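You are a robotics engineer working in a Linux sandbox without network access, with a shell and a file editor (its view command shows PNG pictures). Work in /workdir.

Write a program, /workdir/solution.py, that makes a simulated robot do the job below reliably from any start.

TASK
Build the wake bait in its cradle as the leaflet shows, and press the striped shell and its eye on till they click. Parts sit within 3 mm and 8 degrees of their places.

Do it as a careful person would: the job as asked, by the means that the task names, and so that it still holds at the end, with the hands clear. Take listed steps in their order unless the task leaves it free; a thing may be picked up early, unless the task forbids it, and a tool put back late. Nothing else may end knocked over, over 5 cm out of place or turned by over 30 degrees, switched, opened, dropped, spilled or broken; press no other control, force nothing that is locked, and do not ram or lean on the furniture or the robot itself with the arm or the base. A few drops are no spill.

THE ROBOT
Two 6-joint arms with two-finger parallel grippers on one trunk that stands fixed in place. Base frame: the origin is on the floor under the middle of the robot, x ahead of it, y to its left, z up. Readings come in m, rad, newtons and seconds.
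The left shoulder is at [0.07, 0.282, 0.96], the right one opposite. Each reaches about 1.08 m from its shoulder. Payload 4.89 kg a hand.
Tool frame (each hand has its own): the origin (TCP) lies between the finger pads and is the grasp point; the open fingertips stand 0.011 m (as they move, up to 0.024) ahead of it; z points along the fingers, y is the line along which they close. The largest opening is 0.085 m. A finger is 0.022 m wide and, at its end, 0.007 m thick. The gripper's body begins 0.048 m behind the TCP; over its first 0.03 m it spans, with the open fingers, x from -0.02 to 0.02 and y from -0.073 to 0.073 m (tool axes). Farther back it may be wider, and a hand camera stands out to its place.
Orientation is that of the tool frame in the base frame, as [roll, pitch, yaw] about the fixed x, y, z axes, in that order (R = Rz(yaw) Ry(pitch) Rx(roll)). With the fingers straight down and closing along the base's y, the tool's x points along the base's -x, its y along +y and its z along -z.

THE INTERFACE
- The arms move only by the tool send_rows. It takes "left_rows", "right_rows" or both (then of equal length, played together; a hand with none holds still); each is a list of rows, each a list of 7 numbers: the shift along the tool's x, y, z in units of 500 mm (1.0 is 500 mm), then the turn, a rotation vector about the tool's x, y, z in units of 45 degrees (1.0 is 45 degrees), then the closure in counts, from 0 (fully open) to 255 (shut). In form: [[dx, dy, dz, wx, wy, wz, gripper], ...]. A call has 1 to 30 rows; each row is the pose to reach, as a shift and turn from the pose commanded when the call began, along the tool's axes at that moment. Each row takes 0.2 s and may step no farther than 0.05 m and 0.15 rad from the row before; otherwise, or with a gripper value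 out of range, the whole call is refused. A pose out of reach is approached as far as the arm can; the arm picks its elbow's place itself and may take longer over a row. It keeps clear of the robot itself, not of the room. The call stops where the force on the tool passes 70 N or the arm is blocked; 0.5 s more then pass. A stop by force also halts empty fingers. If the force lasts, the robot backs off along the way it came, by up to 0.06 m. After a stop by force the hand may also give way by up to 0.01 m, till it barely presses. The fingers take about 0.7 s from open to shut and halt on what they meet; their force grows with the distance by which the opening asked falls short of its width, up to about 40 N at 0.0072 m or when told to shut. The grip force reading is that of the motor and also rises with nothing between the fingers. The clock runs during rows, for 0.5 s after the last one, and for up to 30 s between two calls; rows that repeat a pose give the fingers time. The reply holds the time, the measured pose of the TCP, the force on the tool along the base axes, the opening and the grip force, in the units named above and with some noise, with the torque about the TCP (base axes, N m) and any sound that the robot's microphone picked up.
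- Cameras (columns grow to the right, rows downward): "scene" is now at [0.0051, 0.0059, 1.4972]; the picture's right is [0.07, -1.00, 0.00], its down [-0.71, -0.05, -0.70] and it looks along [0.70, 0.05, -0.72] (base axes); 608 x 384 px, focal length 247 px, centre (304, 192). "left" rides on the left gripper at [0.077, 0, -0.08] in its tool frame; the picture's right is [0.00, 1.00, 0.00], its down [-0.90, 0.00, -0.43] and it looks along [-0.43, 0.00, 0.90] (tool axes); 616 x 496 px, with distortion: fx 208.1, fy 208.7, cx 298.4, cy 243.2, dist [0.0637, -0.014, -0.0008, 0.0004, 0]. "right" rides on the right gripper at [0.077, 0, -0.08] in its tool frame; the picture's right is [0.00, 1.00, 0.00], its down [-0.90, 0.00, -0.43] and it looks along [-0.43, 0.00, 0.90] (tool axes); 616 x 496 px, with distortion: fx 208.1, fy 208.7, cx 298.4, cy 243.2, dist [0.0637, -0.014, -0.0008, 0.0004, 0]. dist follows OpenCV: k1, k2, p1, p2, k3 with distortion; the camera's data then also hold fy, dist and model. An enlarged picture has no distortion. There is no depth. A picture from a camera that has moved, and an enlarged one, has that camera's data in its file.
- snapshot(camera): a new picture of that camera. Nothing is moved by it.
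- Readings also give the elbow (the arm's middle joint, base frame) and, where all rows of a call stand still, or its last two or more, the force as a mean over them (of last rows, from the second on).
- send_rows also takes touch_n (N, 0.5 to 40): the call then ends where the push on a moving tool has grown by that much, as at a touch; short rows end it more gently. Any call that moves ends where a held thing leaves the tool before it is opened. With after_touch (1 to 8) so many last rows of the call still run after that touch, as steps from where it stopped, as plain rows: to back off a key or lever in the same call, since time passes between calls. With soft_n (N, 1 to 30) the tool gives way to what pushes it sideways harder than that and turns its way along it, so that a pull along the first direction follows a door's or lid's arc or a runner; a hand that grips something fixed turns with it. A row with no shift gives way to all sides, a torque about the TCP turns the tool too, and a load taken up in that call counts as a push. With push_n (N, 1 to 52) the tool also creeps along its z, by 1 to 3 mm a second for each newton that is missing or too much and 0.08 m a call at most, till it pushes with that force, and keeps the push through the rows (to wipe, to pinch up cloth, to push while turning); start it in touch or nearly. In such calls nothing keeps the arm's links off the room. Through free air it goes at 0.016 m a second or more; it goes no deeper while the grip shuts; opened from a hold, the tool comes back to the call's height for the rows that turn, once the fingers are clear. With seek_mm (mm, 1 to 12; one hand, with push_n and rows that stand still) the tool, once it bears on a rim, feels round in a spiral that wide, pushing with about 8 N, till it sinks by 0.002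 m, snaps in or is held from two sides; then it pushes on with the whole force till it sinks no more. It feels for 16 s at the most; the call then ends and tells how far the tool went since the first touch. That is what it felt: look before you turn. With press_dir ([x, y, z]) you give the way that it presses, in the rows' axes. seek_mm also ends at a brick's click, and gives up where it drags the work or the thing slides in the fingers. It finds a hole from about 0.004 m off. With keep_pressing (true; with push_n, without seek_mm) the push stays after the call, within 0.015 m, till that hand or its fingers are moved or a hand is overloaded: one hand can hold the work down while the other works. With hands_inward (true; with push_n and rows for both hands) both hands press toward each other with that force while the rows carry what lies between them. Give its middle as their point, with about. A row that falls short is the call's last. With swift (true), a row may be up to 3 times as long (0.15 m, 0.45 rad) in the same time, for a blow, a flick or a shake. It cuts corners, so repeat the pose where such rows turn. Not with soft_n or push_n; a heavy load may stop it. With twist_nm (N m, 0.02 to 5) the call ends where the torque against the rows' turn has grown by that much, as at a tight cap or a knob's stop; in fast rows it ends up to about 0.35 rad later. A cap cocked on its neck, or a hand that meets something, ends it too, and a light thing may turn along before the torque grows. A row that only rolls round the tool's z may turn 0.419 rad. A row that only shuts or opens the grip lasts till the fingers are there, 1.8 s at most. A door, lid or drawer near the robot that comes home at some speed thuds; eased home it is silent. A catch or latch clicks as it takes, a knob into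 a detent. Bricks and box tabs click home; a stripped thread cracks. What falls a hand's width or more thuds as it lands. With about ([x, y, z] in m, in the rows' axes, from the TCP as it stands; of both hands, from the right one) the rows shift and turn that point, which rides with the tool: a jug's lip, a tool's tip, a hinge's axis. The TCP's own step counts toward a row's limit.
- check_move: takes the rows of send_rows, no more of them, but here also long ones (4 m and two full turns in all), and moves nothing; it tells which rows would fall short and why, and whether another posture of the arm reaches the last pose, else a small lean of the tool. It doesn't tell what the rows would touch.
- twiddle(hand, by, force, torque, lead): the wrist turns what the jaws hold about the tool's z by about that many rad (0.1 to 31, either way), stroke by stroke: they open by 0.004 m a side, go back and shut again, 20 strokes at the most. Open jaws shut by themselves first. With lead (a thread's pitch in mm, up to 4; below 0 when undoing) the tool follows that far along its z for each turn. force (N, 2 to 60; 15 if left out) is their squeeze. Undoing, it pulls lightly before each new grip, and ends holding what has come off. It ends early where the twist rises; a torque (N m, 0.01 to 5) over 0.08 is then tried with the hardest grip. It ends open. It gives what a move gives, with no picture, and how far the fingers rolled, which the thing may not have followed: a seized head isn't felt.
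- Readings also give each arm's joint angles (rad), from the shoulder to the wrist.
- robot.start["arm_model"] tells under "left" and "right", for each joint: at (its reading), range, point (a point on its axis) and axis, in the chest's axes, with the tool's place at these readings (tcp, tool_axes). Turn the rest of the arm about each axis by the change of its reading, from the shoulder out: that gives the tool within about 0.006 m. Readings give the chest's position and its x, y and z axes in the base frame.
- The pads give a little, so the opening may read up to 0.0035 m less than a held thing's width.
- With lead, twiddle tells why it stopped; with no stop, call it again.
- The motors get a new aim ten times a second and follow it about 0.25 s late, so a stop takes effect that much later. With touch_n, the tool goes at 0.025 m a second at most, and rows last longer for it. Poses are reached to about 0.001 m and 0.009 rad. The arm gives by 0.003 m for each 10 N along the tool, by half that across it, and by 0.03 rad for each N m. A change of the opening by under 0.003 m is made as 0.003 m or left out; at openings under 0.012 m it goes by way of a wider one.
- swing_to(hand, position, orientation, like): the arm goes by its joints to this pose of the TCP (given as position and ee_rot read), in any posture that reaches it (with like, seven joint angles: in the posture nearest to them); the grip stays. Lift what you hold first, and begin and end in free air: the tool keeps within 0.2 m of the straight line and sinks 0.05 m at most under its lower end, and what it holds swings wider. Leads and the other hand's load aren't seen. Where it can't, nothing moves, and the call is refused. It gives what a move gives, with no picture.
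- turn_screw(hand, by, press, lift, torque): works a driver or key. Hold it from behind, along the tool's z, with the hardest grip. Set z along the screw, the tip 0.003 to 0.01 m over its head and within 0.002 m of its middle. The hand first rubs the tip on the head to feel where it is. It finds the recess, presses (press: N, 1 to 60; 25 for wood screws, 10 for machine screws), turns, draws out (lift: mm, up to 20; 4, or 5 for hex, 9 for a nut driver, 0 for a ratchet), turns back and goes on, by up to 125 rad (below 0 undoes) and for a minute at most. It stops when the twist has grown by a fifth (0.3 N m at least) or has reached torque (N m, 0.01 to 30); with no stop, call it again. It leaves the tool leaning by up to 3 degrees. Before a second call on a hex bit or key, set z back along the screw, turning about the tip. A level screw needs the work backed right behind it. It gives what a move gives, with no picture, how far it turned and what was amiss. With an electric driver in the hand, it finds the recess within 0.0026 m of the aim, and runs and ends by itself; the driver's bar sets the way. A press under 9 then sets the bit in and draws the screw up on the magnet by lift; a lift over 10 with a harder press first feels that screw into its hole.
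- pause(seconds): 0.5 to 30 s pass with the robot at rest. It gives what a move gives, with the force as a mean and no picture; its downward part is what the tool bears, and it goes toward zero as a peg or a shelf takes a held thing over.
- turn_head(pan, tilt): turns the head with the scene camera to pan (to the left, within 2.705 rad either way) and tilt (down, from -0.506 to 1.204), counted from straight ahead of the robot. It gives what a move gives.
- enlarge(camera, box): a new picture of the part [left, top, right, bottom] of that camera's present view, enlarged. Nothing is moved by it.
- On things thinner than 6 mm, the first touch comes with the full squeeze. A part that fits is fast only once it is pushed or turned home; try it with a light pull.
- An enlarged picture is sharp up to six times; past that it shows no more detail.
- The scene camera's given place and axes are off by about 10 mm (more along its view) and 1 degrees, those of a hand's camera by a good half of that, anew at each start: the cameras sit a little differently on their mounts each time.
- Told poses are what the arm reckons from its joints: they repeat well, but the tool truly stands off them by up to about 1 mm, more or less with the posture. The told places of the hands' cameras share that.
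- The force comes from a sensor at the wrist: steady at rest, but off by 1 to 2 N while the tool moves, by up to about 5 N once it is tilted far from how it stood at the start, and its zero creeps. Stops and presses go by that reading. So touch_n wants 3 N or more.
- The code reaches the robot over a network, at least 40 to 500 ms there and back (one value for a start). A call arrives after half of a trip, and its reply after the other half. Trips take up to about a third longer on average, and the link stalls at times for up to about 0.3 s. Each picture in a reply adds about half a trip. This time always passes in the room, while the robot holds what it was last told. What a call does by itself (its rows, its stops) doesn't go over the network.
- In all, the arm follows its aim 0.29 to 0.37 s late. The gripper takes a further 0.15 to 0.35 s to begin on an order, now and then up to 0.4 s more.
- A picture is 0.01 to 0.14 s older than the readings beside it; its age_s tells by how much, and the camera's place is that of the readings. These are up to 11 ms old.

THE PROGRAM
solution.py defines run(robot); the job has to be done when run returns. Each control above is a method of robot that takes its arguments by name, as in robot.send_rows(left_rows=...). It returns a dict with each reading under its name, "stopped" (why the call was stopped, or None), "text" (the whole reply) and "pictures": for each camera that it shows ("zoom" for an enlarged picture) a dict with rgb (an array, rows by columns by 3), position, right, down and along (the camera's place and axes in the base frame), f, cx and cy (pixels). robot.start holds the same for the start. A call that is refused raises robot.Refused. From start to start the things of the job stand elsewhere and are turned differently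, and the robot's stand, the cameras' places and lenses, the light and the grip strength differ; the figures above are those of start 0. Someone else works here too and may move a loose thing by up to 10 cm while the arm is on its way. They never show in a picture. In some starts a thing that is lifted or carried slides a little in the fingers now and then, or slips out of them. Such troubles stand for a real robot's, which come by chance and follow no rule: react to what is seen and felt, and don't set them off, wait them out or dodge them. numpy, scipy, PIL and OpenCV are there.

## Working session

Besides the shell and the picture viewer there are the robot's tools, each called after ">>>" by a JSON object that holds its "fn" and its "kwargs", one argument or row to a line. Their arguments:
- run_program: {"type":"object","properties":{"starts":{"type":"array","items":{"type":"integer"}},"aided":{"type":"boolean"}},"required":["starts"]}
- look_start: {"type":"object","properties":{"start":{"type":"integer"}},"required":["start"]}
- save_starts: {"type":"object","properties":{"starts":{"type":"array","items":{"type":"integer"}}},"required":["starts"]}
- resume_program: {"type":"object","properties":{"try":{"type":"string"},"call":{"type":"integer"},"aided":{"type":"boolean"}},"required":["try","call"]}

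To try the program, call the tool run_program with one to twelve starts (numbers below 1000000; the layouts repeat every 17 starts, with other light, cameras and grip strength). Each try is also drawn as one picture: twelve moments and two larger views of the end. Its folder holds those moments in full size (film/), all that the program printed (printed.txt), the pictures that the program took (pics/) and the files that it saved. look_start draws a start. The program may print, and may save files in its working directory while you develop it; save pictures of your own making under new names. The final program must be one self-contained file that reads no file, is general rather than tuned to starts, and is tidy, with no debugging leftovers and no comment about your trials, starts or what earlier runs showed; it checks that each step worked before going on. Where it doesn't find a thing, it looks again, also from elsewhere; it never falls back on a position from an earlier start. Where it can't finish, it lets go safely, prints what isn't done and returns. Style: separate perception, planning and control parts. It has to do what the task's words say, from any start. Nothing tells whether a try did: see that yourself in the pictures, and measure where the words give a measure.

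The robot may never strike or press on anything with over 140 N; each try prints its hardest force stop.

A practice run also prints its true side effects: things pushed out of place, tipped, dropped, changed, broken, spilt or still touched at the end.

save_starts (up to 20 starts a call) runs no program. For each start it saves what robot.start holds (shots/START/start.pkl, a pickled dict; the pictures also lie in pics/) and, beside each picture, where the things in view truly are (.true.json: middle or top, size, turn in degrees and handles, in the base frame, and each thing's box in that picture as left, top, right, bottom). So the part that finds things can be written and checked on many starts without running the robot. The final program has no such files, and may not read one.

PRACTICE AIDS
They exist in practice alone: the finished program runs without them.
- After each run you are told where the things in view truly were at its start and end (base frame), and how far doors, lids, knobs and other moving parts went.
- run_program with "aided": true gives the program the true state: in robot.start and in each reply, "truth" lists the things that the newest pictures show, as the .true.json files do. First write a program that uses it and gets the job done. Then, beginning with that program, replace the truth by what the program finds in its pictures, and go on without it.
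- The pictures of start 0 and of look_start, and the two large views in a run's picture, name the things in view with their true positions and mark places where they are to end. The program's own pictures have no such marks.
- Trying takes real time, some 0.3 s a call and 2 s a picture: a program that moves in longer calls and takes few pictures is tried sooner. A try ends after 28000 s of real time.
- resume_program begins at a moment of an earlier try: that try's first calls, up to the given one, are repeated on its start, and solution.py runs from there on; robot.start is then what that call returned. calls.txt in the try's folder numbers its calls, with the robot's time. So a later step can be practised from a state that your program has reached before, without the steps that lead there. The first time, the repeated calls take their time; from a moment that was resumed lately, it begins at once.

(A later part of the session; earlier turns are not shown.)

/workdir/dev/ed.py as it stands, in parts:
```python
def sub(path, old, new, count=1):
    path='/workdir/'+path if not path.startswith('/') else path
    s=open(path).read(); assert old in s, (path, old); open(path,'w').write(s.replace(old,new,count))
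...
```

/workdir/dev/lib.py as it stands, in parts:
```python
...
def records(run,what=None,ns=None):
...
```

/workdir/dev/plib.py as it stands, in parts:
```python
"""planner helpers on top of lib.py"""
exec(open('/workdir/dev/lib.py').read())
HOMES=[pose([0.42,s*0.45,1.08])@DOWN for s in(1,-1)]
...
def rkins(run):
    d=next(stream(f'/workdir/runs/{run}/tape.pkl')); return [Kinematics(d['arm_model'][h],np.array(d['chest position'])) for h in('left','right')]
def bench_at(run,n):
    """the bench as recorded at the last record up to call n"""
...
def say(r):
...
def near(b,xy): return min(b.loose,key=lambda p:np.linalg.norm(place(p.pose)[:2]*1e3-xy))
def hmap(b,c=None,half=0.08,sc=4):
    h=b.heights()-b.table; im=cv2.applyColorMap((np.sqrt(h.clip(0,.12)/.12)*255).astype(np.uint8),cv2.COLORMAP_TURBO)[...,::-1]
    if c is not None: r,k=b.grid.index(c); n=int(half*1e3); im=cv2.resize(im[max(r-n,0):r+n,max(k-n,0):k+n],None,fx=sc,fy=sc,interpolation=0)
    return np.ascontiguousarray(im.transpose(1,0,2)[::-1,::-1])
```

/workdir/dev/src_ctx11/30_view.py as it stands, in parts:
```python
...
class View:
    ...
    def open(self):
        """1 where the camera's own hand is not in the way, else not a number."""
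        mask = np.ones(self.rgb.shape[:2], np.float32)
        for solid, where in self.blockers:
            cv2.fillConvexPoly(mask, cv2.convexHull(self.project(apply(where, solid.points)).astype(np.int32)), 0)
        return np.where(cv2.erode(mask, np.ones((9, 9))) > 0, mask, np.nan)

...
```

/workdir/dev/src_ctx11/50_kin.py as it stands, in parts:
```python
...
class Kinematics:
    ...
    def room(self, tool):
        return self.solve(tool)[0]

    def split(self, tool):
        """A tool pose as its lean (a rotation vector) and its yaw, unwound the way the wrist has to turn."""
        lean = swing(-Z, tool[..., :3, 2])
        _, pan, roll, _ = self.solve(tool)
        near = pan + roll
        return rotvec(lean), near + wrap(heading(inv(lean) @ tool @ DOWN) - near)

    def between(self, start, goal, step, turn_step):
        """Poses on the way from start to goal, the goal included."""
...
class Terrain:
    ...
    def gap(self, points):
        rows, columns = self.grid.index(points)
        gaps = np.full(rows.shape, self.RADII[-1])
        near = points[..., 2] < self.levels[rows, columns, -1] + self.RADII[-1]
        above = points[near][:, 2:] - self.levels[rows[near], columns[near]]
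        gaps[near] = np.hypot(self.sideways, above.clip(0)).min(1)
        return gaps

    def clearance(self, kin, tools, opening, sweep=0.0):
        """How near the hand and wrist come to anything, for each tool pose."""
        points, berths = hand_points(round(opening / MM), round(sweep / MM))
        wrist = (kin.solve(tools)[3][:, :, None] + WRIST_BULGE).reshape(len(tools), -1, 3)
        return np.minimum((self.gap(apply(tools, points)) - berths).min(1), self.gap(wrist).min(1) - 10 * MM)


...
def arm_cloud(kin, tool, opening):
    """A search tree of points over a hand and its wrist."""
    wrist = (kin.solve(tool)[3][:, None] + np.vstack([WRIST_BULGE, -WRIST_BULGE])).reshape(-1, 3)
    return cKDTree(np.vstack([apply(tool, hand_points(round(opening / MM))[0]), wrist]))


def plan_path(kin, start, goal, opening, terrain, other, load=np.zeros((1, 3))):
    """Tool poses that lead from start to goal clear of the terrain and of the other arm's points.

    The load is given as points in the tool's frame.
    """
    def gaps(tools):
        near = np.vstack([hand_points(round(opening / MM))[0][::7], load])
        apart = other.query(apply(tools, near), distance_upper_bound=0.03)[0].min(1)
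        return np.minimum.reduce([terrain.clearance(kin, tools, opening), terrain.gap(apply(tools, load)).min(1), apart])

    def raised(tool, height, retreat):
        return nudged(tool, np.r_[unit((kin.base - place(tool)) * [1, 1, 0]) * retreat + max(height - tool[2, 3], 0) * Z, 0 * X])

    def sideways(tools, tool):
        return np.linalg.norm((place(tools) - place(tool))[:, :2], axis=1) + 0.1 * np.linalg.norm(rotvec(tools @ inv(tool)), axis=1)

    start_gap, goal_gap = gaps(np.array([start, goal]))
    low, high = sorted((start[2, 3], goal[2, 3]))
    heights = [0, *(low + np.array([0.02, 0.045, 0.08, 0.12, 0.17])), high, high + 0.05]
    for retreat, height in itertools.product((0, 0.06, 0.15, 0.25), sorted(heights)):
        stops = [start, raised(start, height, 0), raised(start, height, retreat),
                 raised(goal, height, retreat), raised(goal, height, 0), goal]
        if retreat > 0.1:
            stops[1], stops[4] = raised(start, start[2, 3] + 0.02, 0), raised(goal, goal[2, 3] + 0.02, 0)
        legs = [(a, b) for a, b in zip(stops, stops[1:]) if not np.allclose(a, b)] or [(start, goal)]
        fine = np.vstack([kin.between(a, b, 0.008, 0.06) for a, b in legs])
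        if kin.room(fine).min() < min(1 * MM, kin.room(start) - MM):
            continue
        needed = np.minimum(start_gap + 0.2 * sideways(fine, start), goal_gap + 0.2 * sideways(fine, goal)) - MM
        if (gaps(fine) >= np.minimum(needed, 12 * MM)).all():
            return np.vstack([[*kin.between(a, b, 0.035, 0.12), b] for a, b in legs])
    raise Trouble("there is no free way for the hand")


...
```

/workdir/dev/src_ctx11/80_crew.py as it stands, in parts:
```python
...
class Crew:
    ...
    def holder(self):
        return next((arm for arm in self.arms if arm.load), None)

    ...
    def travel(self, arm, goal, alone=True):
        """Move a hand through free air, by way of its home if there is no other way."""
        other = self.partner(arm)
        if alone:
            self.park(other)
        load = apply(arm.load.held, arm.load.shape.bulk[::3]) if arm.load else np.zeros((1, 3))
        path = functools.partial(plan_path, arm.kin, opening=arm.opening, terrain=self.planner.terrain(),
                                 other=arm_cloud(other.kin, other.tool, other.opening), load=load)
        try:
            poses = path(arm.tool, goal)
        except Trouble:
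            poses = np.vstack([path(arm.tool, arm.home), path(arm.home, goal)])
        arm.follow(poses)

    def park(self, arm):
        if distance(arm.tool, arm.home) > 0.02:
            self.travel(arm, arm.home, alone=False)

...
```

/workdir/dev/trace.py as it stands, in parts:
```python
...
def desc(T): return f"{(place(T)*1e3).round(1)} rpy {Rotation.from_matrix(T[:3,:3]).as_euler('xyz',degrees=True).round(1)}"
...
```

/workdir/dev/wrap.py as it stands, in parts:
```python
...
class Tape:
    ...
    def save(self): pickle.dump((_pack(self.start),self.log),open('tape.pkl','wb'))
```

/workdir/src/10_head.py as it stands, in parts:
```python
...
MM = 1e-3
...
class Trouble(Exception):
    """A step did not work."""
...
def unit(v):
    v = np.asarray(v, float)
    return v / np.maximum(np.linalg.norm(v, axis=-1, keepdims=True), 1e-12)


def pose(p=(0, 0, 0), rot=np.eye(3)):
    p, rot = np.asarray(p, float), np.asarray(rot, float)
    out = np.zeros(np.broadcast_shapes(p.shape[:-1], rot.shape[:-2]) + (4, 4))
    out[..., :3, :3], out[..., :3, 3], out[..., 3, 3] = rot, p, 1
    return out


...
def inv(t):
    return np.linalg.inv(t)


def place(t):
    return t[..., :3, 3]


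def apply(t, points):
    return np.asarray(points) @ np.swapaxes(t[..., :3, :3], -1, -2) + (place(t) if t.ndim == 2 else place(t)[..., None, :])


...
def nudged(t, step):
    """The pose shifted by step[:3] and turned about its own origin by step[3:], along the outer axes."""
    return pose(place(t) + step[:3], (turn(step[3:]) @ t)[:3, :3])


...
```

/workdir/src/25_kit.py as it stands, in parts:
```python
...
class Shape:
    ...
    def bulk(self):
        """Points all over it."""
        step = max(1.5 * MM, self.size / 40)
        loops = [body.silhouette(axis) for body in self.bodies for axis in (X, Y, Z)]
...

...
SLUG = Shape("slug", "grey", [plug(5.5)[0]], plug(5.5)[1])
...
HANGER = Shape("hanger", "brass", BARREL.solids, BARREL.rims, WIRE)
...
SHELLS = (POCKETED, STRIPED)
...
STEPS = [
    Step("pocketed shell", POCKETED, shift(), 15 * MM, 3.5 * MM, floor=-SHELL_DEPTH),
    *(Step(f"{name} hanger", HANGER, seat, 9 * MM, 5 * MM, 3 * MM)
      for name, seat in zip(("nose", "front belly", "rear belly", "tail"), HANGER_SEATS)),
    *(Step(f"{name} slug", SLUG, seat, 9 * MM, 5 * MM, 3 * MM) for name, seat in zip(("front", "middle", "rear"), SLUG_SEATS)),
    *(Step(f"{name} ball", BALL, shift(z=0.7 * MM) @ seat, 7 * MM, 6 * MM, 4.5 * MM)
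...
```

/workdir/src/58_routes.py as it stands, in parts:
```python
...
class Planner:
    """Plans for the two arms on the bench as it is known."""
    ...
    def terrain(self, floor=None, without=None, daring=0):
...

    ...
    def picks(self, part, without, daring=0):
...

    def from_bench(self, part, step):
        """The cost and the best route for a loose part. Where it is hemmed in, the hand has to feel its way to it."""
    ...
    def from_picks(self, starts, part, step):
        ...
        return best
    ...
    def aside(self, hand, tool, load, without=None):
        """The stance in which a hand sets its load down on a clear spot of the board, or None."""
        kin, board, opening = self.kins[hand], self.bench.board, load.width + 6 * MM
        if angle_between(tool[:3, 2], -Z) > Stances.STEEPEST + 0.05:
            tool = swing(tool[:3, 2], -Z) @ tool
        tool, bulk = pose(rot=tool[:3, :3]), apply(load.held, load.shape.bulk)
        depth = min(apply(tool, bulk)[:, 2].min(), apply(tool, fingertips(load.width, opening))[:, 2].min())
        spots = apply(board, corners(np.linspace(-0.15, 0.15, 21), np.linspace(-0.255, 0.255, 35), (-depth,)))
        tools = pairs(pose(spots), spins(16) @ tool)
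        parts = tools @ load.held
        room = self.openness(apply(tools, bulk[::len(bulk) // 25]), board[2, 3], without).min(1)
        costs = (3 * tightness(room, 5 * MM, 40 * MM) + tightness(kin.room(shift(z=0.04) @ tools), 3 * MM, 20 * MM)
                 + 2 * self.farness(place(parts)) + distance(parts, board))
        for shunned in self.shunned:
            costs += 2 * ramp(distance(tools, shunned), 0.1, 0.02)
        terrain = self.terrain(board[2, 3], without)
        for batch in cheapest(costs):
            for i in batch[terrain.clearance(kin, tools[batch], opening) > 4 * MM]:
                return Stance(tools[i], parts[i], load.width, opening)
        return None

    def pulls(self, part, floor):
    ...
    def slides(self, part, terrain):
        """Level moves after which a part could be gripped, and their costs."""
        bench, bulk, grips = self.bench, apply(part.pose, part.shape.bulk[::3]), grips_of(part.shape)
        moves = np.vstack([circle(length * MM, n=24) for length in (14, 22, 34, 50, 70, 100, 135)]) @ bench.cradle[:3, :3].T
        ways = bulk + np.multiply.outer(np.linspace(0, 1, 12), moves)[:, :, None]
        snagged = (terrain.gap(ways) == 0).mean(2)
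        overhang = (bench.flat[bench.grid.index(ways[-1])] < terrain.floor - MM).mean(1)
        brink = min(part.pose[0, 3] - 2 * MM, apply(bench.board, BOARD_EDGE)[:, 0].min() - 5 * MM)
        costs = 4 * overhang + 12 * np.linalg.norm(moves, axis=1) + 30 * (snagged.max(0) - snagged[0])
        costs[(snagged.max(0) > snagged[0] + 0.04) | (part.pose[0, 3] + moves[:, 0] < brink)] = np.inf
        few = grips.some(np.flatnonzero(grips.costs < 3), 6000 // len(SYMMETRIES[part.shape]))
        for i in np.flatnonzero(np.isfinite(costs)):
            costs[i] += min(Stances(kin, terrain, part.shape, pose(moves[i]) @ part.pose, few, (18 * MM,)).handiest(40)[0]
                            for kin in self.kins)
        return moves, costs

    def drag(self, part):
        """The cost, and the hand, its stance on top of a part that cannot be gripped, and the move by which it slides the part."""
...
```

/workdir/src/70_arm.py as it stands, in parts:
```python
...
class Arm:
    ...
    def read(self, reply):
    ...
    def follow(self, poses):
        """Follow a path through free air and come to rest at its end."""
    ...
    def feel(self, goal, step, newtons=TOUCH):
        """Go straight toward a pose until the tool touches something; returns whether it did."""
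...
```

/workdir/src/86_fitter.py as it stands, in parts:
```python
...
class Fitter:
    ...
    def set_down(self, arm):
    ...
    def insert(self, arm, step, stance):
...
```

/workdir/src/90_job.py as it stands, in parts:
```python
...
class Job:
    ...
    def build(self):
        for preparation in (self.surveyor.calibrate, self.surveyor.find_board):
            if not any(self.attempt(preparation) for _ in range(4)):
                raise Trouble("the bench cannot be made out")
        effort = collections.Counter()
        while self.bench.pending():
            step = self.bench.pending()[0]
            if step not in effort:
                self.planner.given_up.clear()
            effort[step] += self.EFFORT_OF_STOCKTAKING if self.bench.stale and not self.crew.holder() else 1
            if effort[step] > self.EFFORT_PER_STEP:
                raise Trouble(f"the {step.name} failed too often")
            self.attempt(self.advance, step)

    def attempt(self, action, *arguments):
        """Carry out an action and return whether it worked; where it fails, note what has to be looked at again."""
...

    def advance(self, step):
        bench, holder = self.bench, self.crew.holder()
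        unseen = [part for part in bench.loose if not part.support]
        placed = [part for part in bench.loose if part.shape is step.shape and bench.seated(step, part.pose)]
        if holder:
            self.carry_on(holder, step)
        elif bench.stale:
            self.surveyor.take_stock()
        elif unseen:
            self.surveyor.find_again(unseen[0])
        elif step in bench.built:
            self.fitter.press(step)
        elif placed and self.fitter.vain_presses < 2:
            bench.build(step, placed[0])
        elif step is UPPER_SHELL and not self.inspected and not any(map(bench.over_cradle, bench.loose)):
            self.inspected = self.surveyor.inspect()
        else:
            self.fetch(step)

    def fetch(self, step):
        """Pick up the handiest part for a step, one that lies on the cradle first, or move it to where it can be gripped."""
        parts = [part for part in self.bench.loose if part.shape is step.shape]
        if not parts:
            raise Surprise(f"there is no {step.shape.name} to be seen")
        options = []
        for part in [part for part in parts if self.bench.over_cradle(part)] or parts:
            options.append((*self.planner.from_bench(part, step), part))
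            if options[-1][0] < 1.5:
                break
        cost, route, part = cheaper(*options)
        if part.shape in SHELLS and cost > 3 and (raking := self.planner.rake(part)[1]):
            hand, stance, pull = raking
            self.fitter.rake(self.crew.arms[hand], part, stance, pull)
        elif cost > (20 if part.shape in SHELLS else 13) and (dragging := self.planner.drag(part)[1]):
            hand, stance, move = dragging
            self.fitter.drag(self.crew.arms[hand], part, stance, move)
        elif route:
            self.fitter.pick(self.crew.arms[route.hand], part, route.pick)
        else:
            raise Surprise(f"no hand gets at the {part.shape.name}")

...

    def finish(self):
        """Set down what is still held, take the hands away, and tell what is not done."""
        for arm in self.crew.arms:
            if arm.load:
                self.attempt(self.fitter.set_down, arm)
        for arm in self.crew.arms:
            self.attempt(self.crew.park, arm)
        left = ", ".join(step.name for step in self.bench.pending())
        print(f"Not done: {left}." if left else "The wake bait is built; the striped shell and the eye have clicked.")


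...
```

```bash
cd /workdir; ls runs | tail -32 | tr '\n' ' '; echo; for f in runs/0{30,31,32}_start*/trace.txt; do grep "plan from_bench" $f | awk -v f=$f '{s=$0; sub(/.*\] \(/,"",s); c=s+0; if (c>7 || s ~ /^inf/) print f, $0}'; done | cut -c1-170 | head -50; for f in runs/0{29,30,31,32}_start*/trace.txt; do grep -H -A9 "\] drag " $f | grep -E "drag |touched|confirm|close " | cut -c1-190; done | head -60
```

```text
026_start1 027_start0 027_start10 027_start2 027_start3 027_start4 027_start5 028_start0 028_start3 028_start4 028_start5 028_start7 028_start8 029_start11 029_start12 029_start3 029_start5 029_start6 029_start9 030_start3 031_start11 031_start13 031_start14 031_start15 031_start16 031_start23 032_start20 032_start22 032_start28 032_start32 032_start33 032_start40 
runs/030_start3/trace.txt [ 189    79]    plan from_bench hanger@[ 824. -270.  746.] (10.36 route[R pick(lean 19/0 yaw 104 w34 o40)])
runs/030_start3/trace.txt [ 210    84]    plan from_bench hanger@[ 824. -270.  746.] (10.36 route[R pick(lean 19/0 yaw 104 w34 o40)])
runs/030_start3/trace.txt [ 249    89]    plan from_bench hanger@[ 824. -270.  746.] (10.39 route[R pick(lean 19/0 yaw 104 w34 o40)])
runs/030_start3/trace.txt [ 285    93]    plan from_bench hanger@[ 824. -270.  746.] (10.51 route[R pick(lean 19/0 yaw 104 w34 o40)])
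runs/030_start3/trace.txt [ 513   123]    plan from_bench striped shell@[628.  50. 747.] (inf None)
runs/030_start3/trace.txt [ 908   339]    plan from_bench hanger@[717. 130. 783.] (15.68 route[L pick(lean 13/1 yaw -153 w10 o21)])
runs/030_start3/trace.txt [1226   534]    plan from_bench lip@[883. -32. 751.] (inf None)
runs/030_start3/trace.txt [1444   744]    plan from_bench lip@[901. -43. 751.] (inf None)
runs/030_start3/trace.txt [1624   943]    plan from_bench lip@[918. -72. 751.] (inf None)
runs/030_start3/trace.txt [1842  1145]    plan from_bench lip@[ 919. -121.  751.] (inf None)
runs/030_start3/trace.txt [2060  1356]    plan from_bench lip@[ 936. -149.  750.] (inf None)
runs/031_start11/trace.txt [ 292   148]    plan from_bench hanger@[ 828. -221.  746.] (11.46 route[R pick(lean -9/0 yaw -97 w34 o45)])
runs/031_start11/trace.txt [ 313   153]    plan from_bench hanger@[ 828. -221.  746.] (11.46 route[R pick(lean -9/0 yaw -97 w34 o45)])
runs/031_start11/trace.txt [ 334   159]    plan from_bench hanger@[ 828. -221.  746.] (11.54 route[R pick(lean -9/0 yaw -97 w34 o45)])
runs/031_start11/trace.txt [ 670   241]    plan from_bench slug@[640.  69. 749.] (inf None)
runs/031_start16/trace.txt [ 402    97]    plan from_bench striped shell@[1033. -141.  749.] (inf None)
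runs/031_start16/trace.txt [ 419   101]    plan from_bench striped shell@[ 987. -134.  748.] (inf None)
runs/031_start16/trace.txt [ 434   103]    plan from_bench striped shell@[ 969. -130.  748.] (inf None)
runs/031_start23/trace.txt [ 432   156]    plan from_bench slug@[756.  81. 775.] (inf None)
runs/032_start20/trace.txt [ 191    80]    plan from_bench hanger@[ 825. -270.  746.] (15.33 route[R pick(lean 9/0 yaw 103 w10 o16) HANDOVER])
runs/032_start20/trace.txt [ 210    86]    plan from_bench hanger@[ 825. -270.  746.] (15.48 route[R pick(lean 9/0 yaw 103 w10 o16) HANDOVER])
runs/032_start20/trace.txt [ 245    92]    plan from_bench hanger@[ 825. -270.  746.] (15.38 route[R pick(lean 9/0 yaw 103 w10 o16) HANDOVER])
runs/032_start20/trace.txt [ 279    97]    plan from_bench hanger@[ 825. -270.  746.] (15.57 route[R pick(lean 9/0 yaw 103 w10 o16) HANDOVER])
runs/032_start20/trace.txt [ 360   139]    plan from_bench hanger@[ 828. -268.  746.] (15.23 route[R pick(lean -9/0 yaw -76 w10 o21) HANDOVER])
runs/032_start20/trace.txt [ 435   179]    plan from_bench hanger@[ 830. -266.  746.] (16.58 route[R pick(lean 9/0 yaw 104 w10 o21) HANDOVER])
runs/032_start20/trace.txt [ 516   217]    plan from_bench hanger@[ 892. -283.  746.] (8.85 route[R pick(lean 10/0 yaw 15 w2 o8) HANDOVER])
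runs/032_start22/trace.txt [ 594   141]    plan from_bench eye@[ 726. -128.  756.] (7.11 route[L pick(lean 0/0 yaw -87 w14 o25)])
runs/032_start28/trace.txt [ 241    81]    plan from_bench hanger@[ 827. -219.  745.] (11.49 route[R pick(lean -9/0 yaw -97 w34 o45)])
runs/032_start33/trace.txt [ 384    86]    plan from_bench striped shell@[1033. -142.  749.] (inf None)
runs/032_start33/trace.txt [ 401    88]    plan from_bench striped shell@[ 986. -137.  749.] (inf None)
runs/032_start33/trace.txt [ 416    91]    plan from_bench striped shell@[ 968. -132.  749.] (7.94 route[R pick(lean 11/0 yaw -103 w53 o64)])
runs/030_start3/trace.txt:[ 513   124] drag left striped shell@[628.  50. 747.] (lean 0/0 yaw 92 w35 o40) [   1. -135.    0.]
runs/030_start3/trace.txt-[ 520   124]    touched [ 0.78 -0.14  7.7 ]
runs/030_start3/trace.txt-[ 530   124]    fit confirm striped shell 0.20 moved [ 0.1  0.3 -0.1] rpy [-1.2 -0.7  0.5] 
runs/030_start3/trace.txt:[1226   538] drag right lip@[883. -32. 751.] (lean 10/0 yaw -179 w0 o40) [ 19. -11.   0.]
runs/030_start3/trace.txt-[1233   539]    touched [-0.03  0.13  6.04]
runs/030_start3/trace.txt-[1243   540]    fit confirm lip 0.58 moved [ 0.3 -0.2  0. ] rpy [ 0.  -0.7  0.2] TRUE e1.3 t90
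runs/030_start3/trace.txt-[1243   542]    close [901. -43. 751.] lip 0.45/0.57=0.258 [900.7 -43.  750.4] rpy [ 18.1  88.6 -69.2] TRUE e1.2 t90
runs/030_start3/trace.txt:[1444   745] drag right lip@[901. -43. 751.] (lean -9/0 yaw -10 w0 o40) [ 17. -29.   0.]
runs/030_start3/trace.txt-[1450   746]    touched [-0.21  0.08  6.14]
runs/030_start3/trace.txt-[1460   746]    fit confirm lip 0.56 moved [ 0.6 -0.  -0.1] rpy [ 0.9 -4.6 -1.4] TRUE e1.4 t90
runs/030_start3/trace.txt-[1460   749]    close [918. -72. 750.] lip 0.43/0.58=0.249 [917.8 -72.  749.9] rpy [ -15.2   85.1 -104. ] TRUE e1.5 t90
runs/030_start3/trace.txt:[1624   945] drag right lip@[918. -72. 751.] (lean 10/0 yaw 136 w0 o40) [  1. -50.   0.]
runs/030_start3/trace.txt-[1631   945]    touched [ 0.05 -0.08  6.15]
runs/030_start3/trace.txt-[1641   946]    fit confirm lip 0.53 moved [ 0.4  0.8 -0.9] rpy [ 0.6 -2.1 -1.9] TRUE e0.8 t90
runs/030_start3/trace.txt-[1641   948]    close [ 918. -122.  750.] lip 0.36/0.59=0.214 [ 918.4 -121.8  750.5] rpy [ -33.4   89.1 -122.7] TRUE e1.0 t90
runs/030_start3/trace.txt:[1842  1147] drag right lip@[ 919. -121.  751.] (lean 10/0 yaw 102 w0 o40) [ 17. -29.   0.]
runs/030_start3/trace.txt-[1849  1147]    touched [ 0.42 -0.21  5.78]
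runs/030_start3/trace.txt-[1859  1148]    fit confirm lip 0.54 moved [-0.2  0.2 -1.5] rpy [ 1.9 -2.7 -1.6] TRUE e1.7 t90
runs/030_start3/trace.txt-[1859  1152]    close [ 936. -151.  751.] lip 0.41/0.57=0.232 [ 935.7 -149.3  750.6] rpy [ -4.8  83.8 -94.4] TRUE e1.5 t90
runs/031_start11/trace.txt:[ 670   243] drag left slug@[640.  69. 749.] (lean 0/0 yaw -89 w0 o40) [-12.   7.   0.]
runs/031_start11/trace.txt-[ 685   245]    fit confirm slug 0.57 moved [-0.4  0.1 -0.2] rpy [-0.1  0.6 -2. ] false
runs/031_start11/trace.txt-[ 685   245]    close [640.  69. 749.] slug nothing
runs/031_start23/trace.txt:[ 432   165] drag left slug@[756.  81. 775.] (lean 39/0 yaw -165 w0 o40) [-19.  11.   0.]
runs/031_start23/trace.txt-[ 440   166]    touched [-0.12  0.05  4.8 ]
runs/031_start23/trace.txt-[ 449   167]    fit confirm slug 0.24 moved [ 0.2 -0.1  0.4] rpy [-4.4 -1.1  0.1] TRUE e9.5 t90
runs/031_start23/trace.txt-[ 449   168]    close [736.  92. 775.] slug 0.48/0.90=0.430 [743.   87.2 770.7] rpy [89.4 65.9 59.8] TRUE e1.1 t90
runs/032_start20/trace.txt:[ 279    98] drag right hanger@[ 825. -270.  746.] (lean 19/0 yaw 103 w0 o40) [-135.   -1.    0.]
runs/032_start20/trace.txt-[ 285    98]    touched [0.55 0.59 4.88]
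runs/032_start20/trace.txt-[ 295    99]    fit confirm hanger 0.03 moved [-0.4  0.4 -1.1] rpy [-0.6  2.1  1.1] false
runs/032_start20/trace.txt-[ 295   100]    close [ 691. -271.  746.] hanger nothing
runs/032_start20/trace.txt:[ 360   139] drag right hanger@[ 828. -268.  746.] (lean -19/0 yaw -76 w0 o40) [-135.   -1.    0.]
runs/032_start20/trace.txt-[ 367   140]    touched [ 0.08 -0.18  4.96]
runs/032_start20/trace.txt-[ 377   141]    fit confirm hanger 0.06 moved [-0.2 -2.1 -0.9] rpy [-0.5  4.2 -0.2] false
runs/032_start20/trace.txt-[ 377   142]    close [ 692. -268.  746.] hanger nothing
runs/032_start20/trace.txt:[ 435   180] drag right hanger@[ 830. -266.  746.] (lean 39/0 yaw 104 w0 o40) [131. -34.   0.]
runs/032_start20/trace.txt-[ 442   180]    touched [0.13 0.75 5.13]
runs/032_start20/trace.txt-[ 452   181]    fit confirm hanger 0.00 moved [-0. -0.  0.] rpy [-0.  0.  0.] false
runs/032_start20/trace.txt-[ 452   182]    close [ 961. -300.  746.] hanger nothing
```

```bash
cd /workdir; cat src/36_bench.py src/38_parts.py; sed -n 1,94p src/55_grips.py
```

```text
# ======================================================================================
# Perception: the bench and the large things on it
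# ======================================================================================

def consensus(layers, least=1):
    """The mean of overhead images where at least so many views reach, else 0."""
    count = total = 0
    for layer in layers:
        reached = np.isfinite(layer)
        count, total = count + reached.astype(np.uint8), total + np.where(reached, layer, 0)
    return np.where(count >= least, total / np.maximum(count, 1), 0).astype(np.float32)


def morphed(mask, operation, disc):
    return cv2.morphologyEx(mask.astype(np.uint8), operation, disc) > 0


def find_large(shape, views, grid, height, slack, allowed=True):
    """Fit the board, the cradle or a shell where its outline best holds its colour; the slack is that of its height."""
    colour = consensus([view.overhead(view.tint(shape.tint), grid, height) for view in views])
    body = shape.solids[0].points
    stencil, turns, scores = Grid((0, 0), (np.ptp(body) // grid.cell // 1.5 + 6) * grid.cell, grid.cell), spins(90)[:45], []
    for at in turns:
        inside, grown = (stencil.footprint(apply(at, body), margin) for margin in (0, 15 * MM))
        kernel = inside / inside.sum() - 0.7 * (grown & ~inside) / (grown & ~inside).sum()
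        scores.append(cv2.filter2D(colour, -1, kernel, borderType=cv2.BORDER_CONSTANT) * allowed)
    i, row, column = np.unravel_index(np.argmax(scores), np.shape(scores))
    guess = pose(grid.point(column, row, height)) @ turns[i]
    reaches = [reach for reach in (12, 6, 3, 1.5, 0.8) if reach * MM > 0.8 * views[0].pixel_size(place(guess))]
    fits = [fit(shape, guess @ flip, views, reaches, (20, 20, slack, slack / 4, slack / 4, 10)) for flip in spins(2)]
    return max(fits, key=lambda each: each.support)


def median_colour(views, points):
    """The logarithmic colour that most of the points show."""
    colours = np.vstack([sample(view.soft, view.project(points)[None])[0][view.sees(points)] for view in views])
    return np.log(np.median(colours, 0) + 10)


def stands(views, grid, board):
    """The cells on which the wooden stands are; the lip counts with the stand that it hides."""
    layers = [consensus((view.overhead(view.tint("wood") + view.tint("lime"), grid, board[2, 3] + height) for view in views), 2)
              for height in (0.5 * FIXTURE_HEIGHT, 0.9 * FIXTURE_HEIGHT)]
    mask = morphed((np.max(layers, 0) > 0.65) & grid.footprint(apply(board, BOARD_EDGE)), cv2.MORPH_OPEN, grid.disc(2 * MM))
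    return morphed(mask, cv2.MORPH_CLOSE, grid.disc(3 * MM))


def bare_table(views, grid, board):
    """The cells where the views show the same green as right around the board."""
    rim = trace(apply(board, BOARD_EDGE + np.sign(BOARD_EDGE) * 15 * MM), 5 * MM)[0] - BOARD_HEIGHT * Z
    layers = []
    for view in views:
        a, b, light = view.colour()
        colour, seen = blur(np.dstack([(b - a) / 2, light]), 2.5), view.sees(rim)
        if seen.sum() > 20:
            green, light = cv2.split(colour - np.median(sample(colour, view.project(rim[seen])[None])[0], 0))
            layers.append(view.overhead(ramp(abs(green), 0.026, 0.018) * ramp(light, -0.6, -0.4), grid, rim[0, 2]))
    return consensus(layers) > 0.4


def clutter(free, grid):
    """The cells of the large things that stand on the table, from those that are seen to be free."""
    free = morphed(free, cv2.MORPH_OPEN, grid.disc(4 * MM))
    front = np.argmax(free.mean(0) > 0.3)
    taken = ~free & (np.arange(free.shape[1]) > front)
    return morphed(morphed(taken, cv2.MORPH_OPEN, grid.disc(18 * MM)), cv2.MORPH_DILATE, grid.disc(2 * MM))


# ======================================================================================
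# Perception: the small parts
# ======================================================================================

class Sheet:
    """A view laid onto the part of a level grid that it covers, with its edges as vectors of twice their angle."""

    def __init__(self, view, grid, height):
        grid = grid.around(np.isfinite(view.overhead(view.open, grid, height)))
        self.view, self.grid, self.height = view, grid, height
        smoothing = 0.4 * grid.cell * view.f / (view.origin[2] - height)
        colour = view.overhead(np.log(blur(view.soft, max(smoothing, 0.3)) + 20), grid, height)
        dx, dy = (cv2.Sobel(colour, cv2.CV_32F, *order) / 8 for order in ((1, 0), (0, 1)))
        edges = np.dstack([(dx * dx - dy * dy).sum(2), (2 * dx * dy).sum(2)])
        self.reached = np.isfinite(edges[..., 0])
        self.edges = blur(np.nan_to_num(edges / (np.hypot(edges[..., :1], edges[..., 1:]) + 0.04 ** 2)), 0.7)

    def cells(self, points):
        """Where points appear on the sheet."""
        rays = points - self.view.origin
        return self.grid.cells(self.view.origin + rays * (self.height - self.view.origin[2]) / rays[..., 2:])

    def lifted(self, image, grid, height):
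        """An image on the sheet as it would lie on another grid, at another height."""
        corner, step = self.cells(np.array([grid.point(0, 0, height), grid.point(1, 1, height)]))
        return cv2.warpAffine(image, np.c_[np.diag(step - corner), corner], grid.size,
                              flags=cv2.WARP_INVERSE_MAP | cv2.INTER_LINEAR, borderValue=np.nan)

    def roundness(self):
        """How far the edges run round each cell like those of a small part, on all sides alike."""
        n = np.arange(-14 * MM, 14.1 * MM, self.grid.cell)
        angle, ring = np.arctan2(n[:, None], n), np.exp(-0.5 * ((np.hypot(n, n[:, None]) - 6.6 * MM) / (2.3 * MM)) ** 2)
        waves = [np.cos(2 * angle), np.sin(2 * angle), np.cos(angle), np.sin(angle), 1]
        *harmonics, mean = (sum(cv2.filter2D(self.edges[..., i], -1, wave * waves[i] * ring / ring.sum()) for i in (0, 1))
                            for wave in waves)
        return (mean - np.maximum(0.7 * np.hypot(*harmonics[:2]), np.hypot(*harmonics[2:]))).clip(0)

    def enclosure(self):
        """How far each cell has edges on four sides, as near as those of a small part that lies or stands."""
        sides, n = [], round(10 * MM / self.grid.cell)
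        for x, y, _ in circle(1, n=16):
            ray = np.zeros((2 * n + 1, 2 * n + 1), np.uint8)
            cv2.line(ray, *((round(n + reach * n * x), round(n + reach * n * y)) for reach in (0.45, 0.95)), 1)
            sides.append(cv2.dilate(blur(self.edges @ np.float32([x * x - y * y, 2 * x * y]), 1), ray))
        return blur(np.reshape(sides, (4, 4, *self.reached.shape)).min(0).max(0).clip(0), 1.5)

    def match(self, shape, at, offsets):
        """How well the shape's marks meet edges, for its pose shifted by each offset."""
        found = marks(shape, at, self.view, 1.5 * MM)
        if len(found.points) < 8:
            return np.zeros(len(offsets))
        cells = self.cells(apply(at, found.points))
        along = self.cells(apply(at, found.points + 1e-4 * found.along)) - cells
        angle = 2 * np.arctan2(along[:, 0], -along[:, 1])
        edges = sample(self.edges, cells + (self.cells(place(at) + offsets) - self.cells(place(at)))[:, None])
        wave = np.c_[np.cos(angle), np.sin(angle)].astype(np.float32)
        met = (edges[..., 0] * wave[:, 0] + edges[..., 1] * wave[:, 1]).clip(-0.2, 0.6)
        return met.mean(1) - 0.7 * np.linalg.norm(met @ (wave - wave.mean(0)), axis=1) / len(wave)


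def spots(tint, sheets, grid, ground, allowed):
    """The places where all sheets show something small of this colour, the clearest first."""
    cues = []
    for sheet in sheets:
        colour = np.nan_to_num(sheet.view.overhead(sheet.view.tint(tint), sheet.grid, sheet.height))
        if tint == LIP.tint:
            cue = blur(colour, 5 * MM / grid.cell)
        else:
            cue = blur(colour, 2 * MM / grid.cell) * (sheet.enclosure + 0.3 * sheet.roundness)
        cues.append(np.where(sheet.reached, cue, np.nan).astype(np.float32))
    heights = np.arange(ground.min() + 6 * MM, ground.max() + 26 * MM, 3 * MM)
    layers = np.array([consensus((sheet.lifted(cue, grid, height) for sheet, cue in zip(sheets, cues)), 2)
                       * (abs(height - ground - 15 * MM) < 10 * MM) for height in heights])
    best = layers.max(0) * allowed
    rows, columns = np.nonzero((best == cv2.dilate(best, grid.disc(7 * MM))) & (best > 0.1))
    order = np.argsort(-best[rows, columns])
    return [grid.point(column, row, heights[layers[:, row, column].argmax()]) for row, column in zip(rows[order], columns[order])]


PLUG_RESTS = tilts(((0.7, 8), (np.pi / 2, 24)))[:-12]
RESTS = {
    SLUG: np.delete(PLUG_RESTS, range(1, 9), 0), BARREL: PLUG_RESTS, BALL: tilts(()),
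    EYE: pairs(tilts(((0.5, 6), (1.0, 10), (1.4, 12))), FLIPS),
    LIP: pairs(spins(36), turn(Y, [0, np.pi / 2])),
}


def matches(shape, sheets, poses, across, heights):
    """Each pose at the best of some offsets, with its score, the best first. Each sheet may be off by one step."""
    offsets = corners(across, across, heights)
    scores = np.array([[sheet.match(shape, at, offsets) for at in poses] for sheet in sheets])
    scores = scores.reshape(-1, len(across), len(across), len(heights))
    scores = (0.3 * scores + 0.7 * ndimage.maximum_filter(scores, (1, 3, 3, 1))).reshape(len(sheets), len(poses), -1).mean(0)
    return [(pose(offsets[scores[i].argmax()]) @ poses[i], scores[i].max()) for i in np.argsort(-scores.max(1))]


def lowest(shape, at):
    return apply(at, shape.bulk)[..., 2].min(-1)


def settled(shape, at, floor):
    """The pose laid flat on the floor, if that is about how the part lies. A round part is rolled till its y is level."""
    hull = Solid(np.vstack([body.points for body in shape.bodies]))
    normals, depths = hull.planes[:, :3] @ at[:3, :3].T, -hull.planes @ np.r_[hull.middle, 1]
    tilt = angle_between(normals, -Z)
    face = np.argmin(depths + MM * tilt + (tilt > 0.09))
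    rest = nudged(at, np.r_[0 * X, rotvec(swing(normals[face], -Z))])
    rest = shift(z=floor - lowest(shape, rest)) @ rest
    if tilt[face] < 0.09 and distance(rest, at) < 1.5 * MM:
        at = rest
    return at @ turn(Z, np.arctan2(at[2, 1], at[2, 0]) * (shape in AXES))


def coloured(shape, at, views):
    """How far the views show a shape's own colour at a pose (0 to 1)."""
    body = shape.solids[0]
    inner = apply(at, body.middle + 0.75 * (body.points - body.middle))
    share = np.median([sample(view.tint(shape.tint), view.project(inner)[None]).mean() for view in views])
    return ramp(share, 0.35, 0.75) if shape.tint == "grey" else ramp(share, 0.1, 0.4)


def recognise(shape, sheets, spot, floor, close):
    """The best pose for a small part that rests on or a little above the floor near a spot; close views get a wider search."""
    sheets = sorted(sheets, key=lambda sheet: np.linalg.norm(sheet.view.origin - spot) + ~sheet.view.sees(spot[None])[0])[:4]
    sheets = sheets[:max(2, sum(sheet.view.sees(spot[None])[0] for sheet in sheets))]
    views, body = [sheet.view for sheet in sheets], BARREL if shape is HANGER else shape
    rests = [shift(*spot[:2], floor - lowest(body, rest)) @ rest for rest in RESTS[body]]
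    steps = 8 if close or shape is LIP else 4
    across = np.arange(-steps, steps + 1) * (2 if shape is LIP else 1.4) * MM

    def refined(shape, at):
        return fit(shape, at, views, (2, 1.2, 0.7), (3, 3, 3, 20, 20, 20))

    fits = []
    for at, score in matches(body, sheets, rests, across, np.arange(0, FIXTURE_HEIGHT, 2 * MM))[:5 if close else 3]:
        fits.append(refined(body, at))
        fits[-1].likeness = score * coloured(body, fits[-1].pose, views)
    found = max(fits, key=lambda each: each.promise)
    if shape is not HANGER:
        return found
    turned = found.pose @ spins(60)
    low = lowest(HANGER, turned)
    wires = matches(BARE_WIRE, sheets, turned[low > min(floor, low.max()) - 4 * MM], np.arange(-1, 2) * MM, [0])
    best = max((refined(HANGER, at) for at, _ in wires[:5 if close else 1]), key=lambda each: each.support)
    return Fit(HANGER, best.pose, best.support, found.likeness)


KINDS = ((HANGER,), (EYE,), (LIP,), (SLUG, BALL))


def kind_of(shape):
    return next(kind for kind in KINDS if shape in kind)


def identify(kind, sheets, spot, floor, close=False):
    """The likeliest of some shapes of one colour near a spot."""
    return max((recognise(shape, sheets, spot, floor, close) for shape in kind), key=lambda found: found.promise)


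def candidates(kind, sheets, grid, ground, allowed, count):
    """What may be small parts of a kind, none twice. The clearest spots keep some promise even where nothing fits them well."""
    found, kept = [], []
    for rank, spot in enumerate(spots(kind[0].tint, sheets, grid, ground, allowed)[:count]):
        found.append(identify(kind, sheets, spot, ground[grid.index(spot)]))
        found[-1].likeness = max(found[-1].likeness, 0.6 / (2 + rank))
    for each in sorted(found, key=lambda each: -each.promise):
        if each.promise > 0.03 and all(distance(each.pose, other.pose) > 8 * MM for other in kept):
            kept.append(each)
    return kept


def shaken(found, views):
    """A fit improved by starting it again from nearby poses."""
    jolts = [np.r_[size * MM * axis, 0 * X] for size in (-5, -2.5, 2.5, 5) for axis in (X, Y, Z)]
    jolts += [np.r_[np.cross(9 * MM * Z, tilt), tilt] for tilt in circle(0.2, n=6)]
    for _ in range(3):
        before = found.support
        for jolt in jolts:
            other = fit(found.shape, nudged(found.pose, jolt), views, (3, 1.5, 0.7), (4, 4, 4, 20, 20, 20))
            found = replace(other, likeness=found.likeness) if other.support > found.support + 0.01 else found
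        if found.support < before + 0.05:
            break
    return found


def close_up(kind, views, spot, floor):
    """The small part of a kind that close views show at a spot, if any."""
    found = identify(kind, [Sheet(view, Grid(spot, 0.05, MM), spot[2]) for view in views], spot, floor, close=True)
    return shaken(found, views) if found.promise > 0.12 else None


def in_hand(shape, held, tool, view, depth_slack):
    """Fit a part between the pads.

    One view tells its distance only by its size, so that has a slack (mm) of its own; of the edge-on lip it tells next to nothing.
    """
    at, pad_axis = tool @ held, tool[:3, 1]
    across = unit(np.cross(pad_axis, place(at) - view.origin))
    frame, roll = pose(rot=np.c_[across, pad_axis, np.cross(across, pad_axis)]), 5 if shape is HANGER else 1.5

    def fitted(guess, depth, method=fit):
        slack = (2, 0.7, 0.3, roll, 2.5, roll) if shape is LIP else (2, 0.7, depth, roll, 5, roll)
        return method(shape, guess, [view], (2.4, 1.2, 0.6, 0.3), slack, frame=frame)

    def slid_by(slide, tilt):
        found = fitted(nudged(at, np.r_[slide * 3.5 * MM * across, tilt * min(0.3, 7 * MM / shape.size) * pad_axis]), 3)
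        return 0.015 * abs(slide) + 0.05 * abs(tilt) - found.support, found

    kept = fitted(at, depth_slack, refit)
    _, slid = cheaper(*itertools.starmap(slid_by, itertools.product(range(-2, 3), range(-1, 2))))
    if abs((place(kept.pose) - place(at)) @ across) < MM and kept.support > slid.support - 0.12:
        return kept
    return fitted(slid.pose, 1, refit) if shape is HANGER else slid


# ======================================================================================
# Planning: grips
# ======================================================================================

@dataclass
class Pinch:
    """Two facing patches of a part that the pads can bear on. Measures are in millimetres and degrees."""
    frames: np.ndarray      # poses in the part's frame: the origin between the patches, y from one to the other
    width: float
    patch: tuple            # its bounds along the frame's x and z
    enough: float           # the share of the patch that makes a sure grip
    leans: range            # of the fingers about y; at 0 they point along -z
    cost: float = 0.0
    span: float = 0.0       # what the open pads have to pass, where that is more than the width
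    blind: float = 0.6      # the cost if a finger hides from the camera what juts out sideways
    least: float = 0.55     # the fraction of that share which still makes a grip at all


def shell_pinches(patch, enough):
    return [Pinch(shift(x * MM) @ turn(X, roll) @ spins(2), 2 * np.interp(x * MM, *STATIONS.T[:2]) / MM, ((-6, 6), patch), enough,
                  range(-30, 31, 6), 0.025 * abs(x + 8) + 6 * abs(roll))
            for x in (-22, -8, 6, 20) for roll in (0, -0.06, 0.06)]


def edge_pinch(middle, width, length):
    """Across the lip's edges, with the very ends of the pads."""
    return Pinch(shift(y=middle * MM) @ ENDWISE @ turn(Y, np.pi / 2) @ shift(z=0.5 * MM), width,
                 ((-length / 2, length / 2), (-0.2, 1)), 0.6, HALF, 1)


HALF, ROUND = range(-90, 91, 10), range(-180, 180, 10)
ENDWISE = turn(X, [np.pi / 2, -np.pi / 2])
PINCHES = {
    POCKETED: shell_pinches((-8, 0), 0.9),
    STRIPED: shell_pinches((1.5, 7), 0.7),
    SLUG: [Pinch(spins(1), 11, ((-1.5, 1.5), (-8, 8)), 0.33, HALF),
           Pinch(ENDWISE[:1], 18, ((-3, 3), (-3, 3)), 0.8, range(1), 0.5)],
    HANGER: [Pinch(spins(24), 10, ((-1.5, 1.5), (-8, 8)), 0.33, HALF),
             Pinch(ENDWISE[:1], 18, ((-3, 3), (-3, 3)), 0.8, ROUND, 0.5),
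             Pinch(shift(24 * MM) @ ENDWISE[:1], 1.6, ((-4, 4), (-4, 4)), 0.75, ROUND, 0.5, blind=8),
             Pinch(shift(12 * MM) @ spins(4)[1::2], 34, ((-2, 2), (-3, 3)), 0.9, ROUND, 1, least=0.9)],
    BALL: [Pinch(spins(1), 14, ((-1.5, 1.5), (-1.5, 1.5)), 1, range(1))],
    EYE: [Pinch(spins(1), 14, ((-1.5, 1.5), (-2.1, 3)), 0.65, ROUND),
          Pinch(shift(z=-4.4 * MM)[None], 4.8, ((-1, 1), (-2.1, 1.9)), 0.5, ROUND, 0.3, span=14),
          Pinch(ENDWISE, 13, ((-2, 2), (-2, 2)), 1, range(1), 1)],
    LIP: [Pinch(shift(y=-11 * MM) @ spins(4)[1::2], 3, ((-9, 9), (-15, 15)), 0.36, HALF),
          edge_pinch(-14, 35, 8), edge_pinch(15, 15, 14)],
}


@dataclass(eq=False)
class Grips:
    """Tool poses in a part's frame, each with the width held, the width to be passed, and a cost."""
    tools: np.ndarray
    widths: np.ndarray
    spans: np.ndarray
    costs: np.ndarray

    def some(self, indices, count):
        """An even sample of the grips with these indices."""
        return Grips(*(column[indices[::len(indices) // count + 1]] for column in vars(self).values()))


@functools.lru_cache(maxsize=None)
def grips_of(shape):
    """All the ways to lay the pads on a shape so that they bear on a patch and snag nothing else of it."""
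    sideways = (0, -3, 3, -6, 6, *range(-20, -7, 2), *range(8, 21, 2))
    pads = corners(sideways, (0,), range(-14, 13)) * MM

    def covered(points, margin):
        return (abs(points[:, 0] - pads[:, :1]) < 11 * MM + margin) & (points[:, 2] < pads[:, 2:] + margin)

    rows = []
    for pinch in PINCHES[shape]:
        patch = corners(np.linspace(*pinch.patch[0], 9), (0,), np.linspace(*pinch.patch[1], 21)) * MM
        for lean in np.radians(pinch.leans):
            upright = turn(Y, lean) @ DOWN
            seen = apply(inv(upright), patch)
            share = covered(seen, -MM).mean(1) / pinch.enough
            beside = abs(pads[:, 0] - seen[:, 0].mean())
            costs = pinch.cost + 3 * ramp(share, 1, 0.5) ** 1.5 + 0.1 * share + 35 * beside
            for frame in pinch.frames @ upright:
                bulk = apply(inv(frame), shape.bulk)
                jutting = bulk[abs(bulk[:, 1]) > (pinch.width / 2 + 1.2) * MM]
                good = (share > pinch.least) & (pads[:, 2] < seen[:, 2].max() + 3.5 * MM) & ~covered(jutting, 0.6 * MM).any(1)
                hidden = behind_finger(jutting[:, 0] - pads[good, :1], jutting[:, 2] - pads[good, 2:])
                hidden = (hidden & (abs(jutting[:, 1]) < (pinch.width / 2 + 13) * MM)).sum(1) / max(len(jutting), 1)
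                tools = frame @ pose(pads[good] - tip_reach(pinch.width * MM) * Z)
                rows.append((tools, *(np.full(good.sum(), size * MM) for size in (pinch.width, max(pinch.width, pinch.span))),
                             costs[good] + 0.4 * covered(jutting, 1.8 * MM).any(1)[good] + pinch.blind * ramp(hidden, 0.3, 0.8)))
    return Grips(*map(np.concatenate, zip(*rows)))


@dataclass
```

```bash
cd /workdir; cat > /tmp/e.py <<'E'
import sys; sys.path.insert(0,'/workdir/dev')
from ed import *
sub('src/50_kin.py','''    def split(self, tool):''','''    def raised(self, tool, height, retreat=0.0):
        """A tool pose lifted to a height and drawn toward the shoulder: by the retreat, or more if only so it stays in reach."""
        back = np.outer(retreat + np.arange(0, 0.1, 4 * MM), unit((self.base - place(tool)) * [1, 1, 0]))
        tools = pose(back + max(height - tool[2, 3], 0) * Z) @ tool
        return tools[np.argmax(self.room(tools) > min(2 * MM, self.room(tool) - 0.1 * MM))]

    def split(self, tool):''')
sub('src/50_kin.py','''    def raised(tool, height, retreat):
        return nudged(tool, np.r_[unit((kin.base - place(tool)) * [1, 1, 0]) * retreat + max(height - tool[2, 3], 0) * Z, 0 * X])

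''','')
sub('src/50_kin.py','''        stops = [start, raised(start, height, 0), raised(start, height, retreat),
                 raised(goal, height, retreat), raised(goal, height, 0), goal]
        if retreat > 0.1:
            stops[1], stops[4] = raised(start, start[2, 3] + 0.02, 0), raised(goal, goal[2, 3] + 0.02, 0)
''','''        stops = [start, kin.raised(start, height), kin.raised(start, height, retreat),
                 kin.raised(goal, height, retreat), kin.raised(goal, height), goal]
        if retreat > 0.1:
            stops[1], stops[4] = kin.raised(start, start[2, 3] + 0.02), kin.raised(goal, goal[2, 3] + 0.02)
''')
sub('src/50_kin.py','''    """Tool poses that lead from start to goal clear of the terrain and of the other arm's points.
''','''    """Tool poses that lead from start to goal clear of the terrain and of the other arm's points, or None.
''')
sub('src/50_kin.py','''    raise Trouble("there is no free way for the hand")
''','''    return None
''')
between('src/80_crew.py','''        """Move a hand through free air''','''        other = self''','''        """Move a hand through free air, by way of its home if there is no other way.

        A hand that cannot even get home feels its way up, so that it may from there.
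        """
''')
between('src/80_crew.py','''        try:
            poses = path''','''    def park''','''        for stops in ([goal], [arm.home, goal]):
            legs = [path(a, b) for a, b in zip([arm.tool, *stops], stops)]
            if all(leg is not None for leg in legs):
                return arm.follow(np.vstack(legs))
        if legs[0] is None:
            arm.feel(arm.kin.raised(arm.tool, min(arm.tool[2, 3] + 0.03, arm.home[2, 3])), 3 * MM)
        raise Trouble(f"there is no free way for the {arm.side} hand")

''')
sub('src/90_job.py','''cost > (20 if part.shape in SHELLS else 13) and''','''cost > 20 and''')
sub('src/90_job.py','''            if not any(self.attempt(preparation) for _ in range(4)):''','''            if not self.insist(preparation):''')
sub('src/90_job.py','''    def advance(self, step):''','''    def insist(self, action, *arguments):
        return any(self.attempt(action, *arguments) for _ in range(4))

    def advance(self, step):''')
between('src/90_job.py','''        for arm in self.crew.arms:
            if arm.load:''','''        left = ''','''        self.insist(self.empty_hands)
        for arm in self.crew.arms:
            self.insist(self.crew.park, arm)
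''')
sub('src/90_job.py','''    def finish(self):''','''    def empty_hands(self):
        while arm := self.crew.holder():
            self.fitter.set_down(arm)

    def finish(self):''')
sub('src/58_routes.py','''        """Level moves after which a part could be gripped, and their costs."""''','''        """Level moves after which a part could be gripped, and their costs. A plug would roll away across its axis."""''')
sub('src/58_routes.py','''        costs[(snagged.max(0) >''','''        costs += 3 * (part.shape in (SLUG, HANGER)) * abs(unit(moves) @ np.cross(part.pose[:3, 2], Z))
        costs[(snagged.max(0) >''')
E
python3 /tmp/e.py; cat > /tmp/a.py <<'E'
exec(open('/workdir/dev/plib.py').read())
run='032_start20'
R=list(records(run,('in_hand',)))[-1]
b=bench_at(run,R['n']); K=rkins(run); P=Planner(K,HOMES,b)
tool=R['views'][0].tool
held=inv(tool)@R['pose']; load=apply(held,HANGER.bulk[::3]); ter=P.terrain(); kin=K[1]
t=time.time(); p=plan_path(kin,tool,HOMES[1],0.002,ter,arm_cloud(K[0],HOMES[0],0.085),load); print(time.time()-t); print(place(p)*1e3)
b=bench_at(run,279); P=Planner(K,HOMES,b); part=near(b,[825,-270]); print(desc(part.pose)); c,r=P.from_bench(part,STEPS[4]); print(c,say(r))
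c,(h,st,mv)=P.drag(part); print(c,h,desc(st.tool),mv*1e3)
for d in range(4):
    c,r=P.from_picks(P.picks(part,part,d),part,STEPS[4]); print(d,c,say(r))
from PIL import Image
Image.fromarray(hmap(b,place(part.pose),0.12,3)).save('/tmp/m.png')
E
python3 /tmp/a.py
```

```text
0.5786182880401611Traceback (most recent call last):
  File "/tmp/a.py", line 7, in <module>
    t=time.time(); p=plan_path(kin,tool,HOMES[1],0.002,ter,arm_cloud(K[0],HOMES[0],0.085),load); print(time.time()-t); print(place(p)*1e3)
                                                                                                                             ~~~~~^^^
  File "<string>", line 67, in place
TypeError: 'NoneType' object is not subscriptable
```

```bash
cd /workdir; cat > /tmp/a.py <<'E'
exec(open('/workdir/dev/plib.py').read())
run='032_start20'
R=list(records(run,('in_hand',)))[-1]
b=bench_at(run,R['n']); K=rkins(run); P=Planner(K,HOMES,b)
tool=R['views'][0].tool
held=inv(tool)@R['pose']; load=apply(held,HANGER.bulk[::3]); ter=P.terrain(); kin=K[1]
for h in (.82,.85,.88,.92,1.0,1.08):
    r=kin.raised(tool,h); f=kin.between(tool,r,0.008,0.06)
    print(desc(r), kin.room(f).min()*1e3, (ter.clearance(kin,f,0.002)*1e3)[:12], (ter.gap(apply(f,load)).min(1)*1e3)[:12])
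from PIL import Image
Image.fromarray(hmap(b,place(tool),0.12,3)).save('/tmp/m.png')
E
python3 /tmp/a.py
```

```text
[ 917.7 -275.4  820. ] rpy [-179.1  -10.3 -164.8] 3.8420431840335834 [6.5  5.53 9.81] [6.5 6.5 6.5]
[ 913.7 -276.1  850. ] rpy [-179.1  -10.3 -164.8] 3.534481652135213 [ 6.57  6.7  12.12 16.   15.5  15.5  15.73] [6.5 6.5 6.5 6.5 4.5 4.5 4.5]
[ 909.8 -276.7  880. ] rpy [-179.1  -10.3 -164.8] 2.1673760270487508 [ 6.71  8.09 14.66 16.   15.5  15.58 16.   16.   16.   16.  ] [ 6.5   6.5   6.5   4.5   4.5   4.5   7.32 12.82 19.43 26.  ]
[ 898.  -278.7  920. ] rpy [-179.1  -10.3 -164.8] 3.8229821819150134 [ 6.64  7.47 13.55 15.5  15.5  15.5  16.   16.   16.   16.   16.   16.  ] [ 6.5   6.5   6.5   4.5   4.5   4.5   4.69  9.02 15.83 22.98 26.   26.  ]
[ 874.3 -282.7 1000. ] rpy [-179.1  -10.3 -164.8] 2.2918608880898583 [ 6.68  7.84 13.41 15.5  15.5  11.52 14.12 16.   16.   16.   16.   16.  ] [ 6.5   6.5   4.5   4.5   4.5   3.54  5.01 10.78 17.75 25.13 26.   26.  ]
[ 838.8 -288.7 1080. ] rpy [-179.1  -10.3 -164.8] 2.558831846600662 [ 3.71  7.69 13.13 15.5  11.5  11.5  13.39 16.   16.   16.   16.   16.  ] [ 6.5   6.5   4.5   4.5   3.5   1.5   3.81  9.35 16.7  24.15 26.   26.  ]
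```

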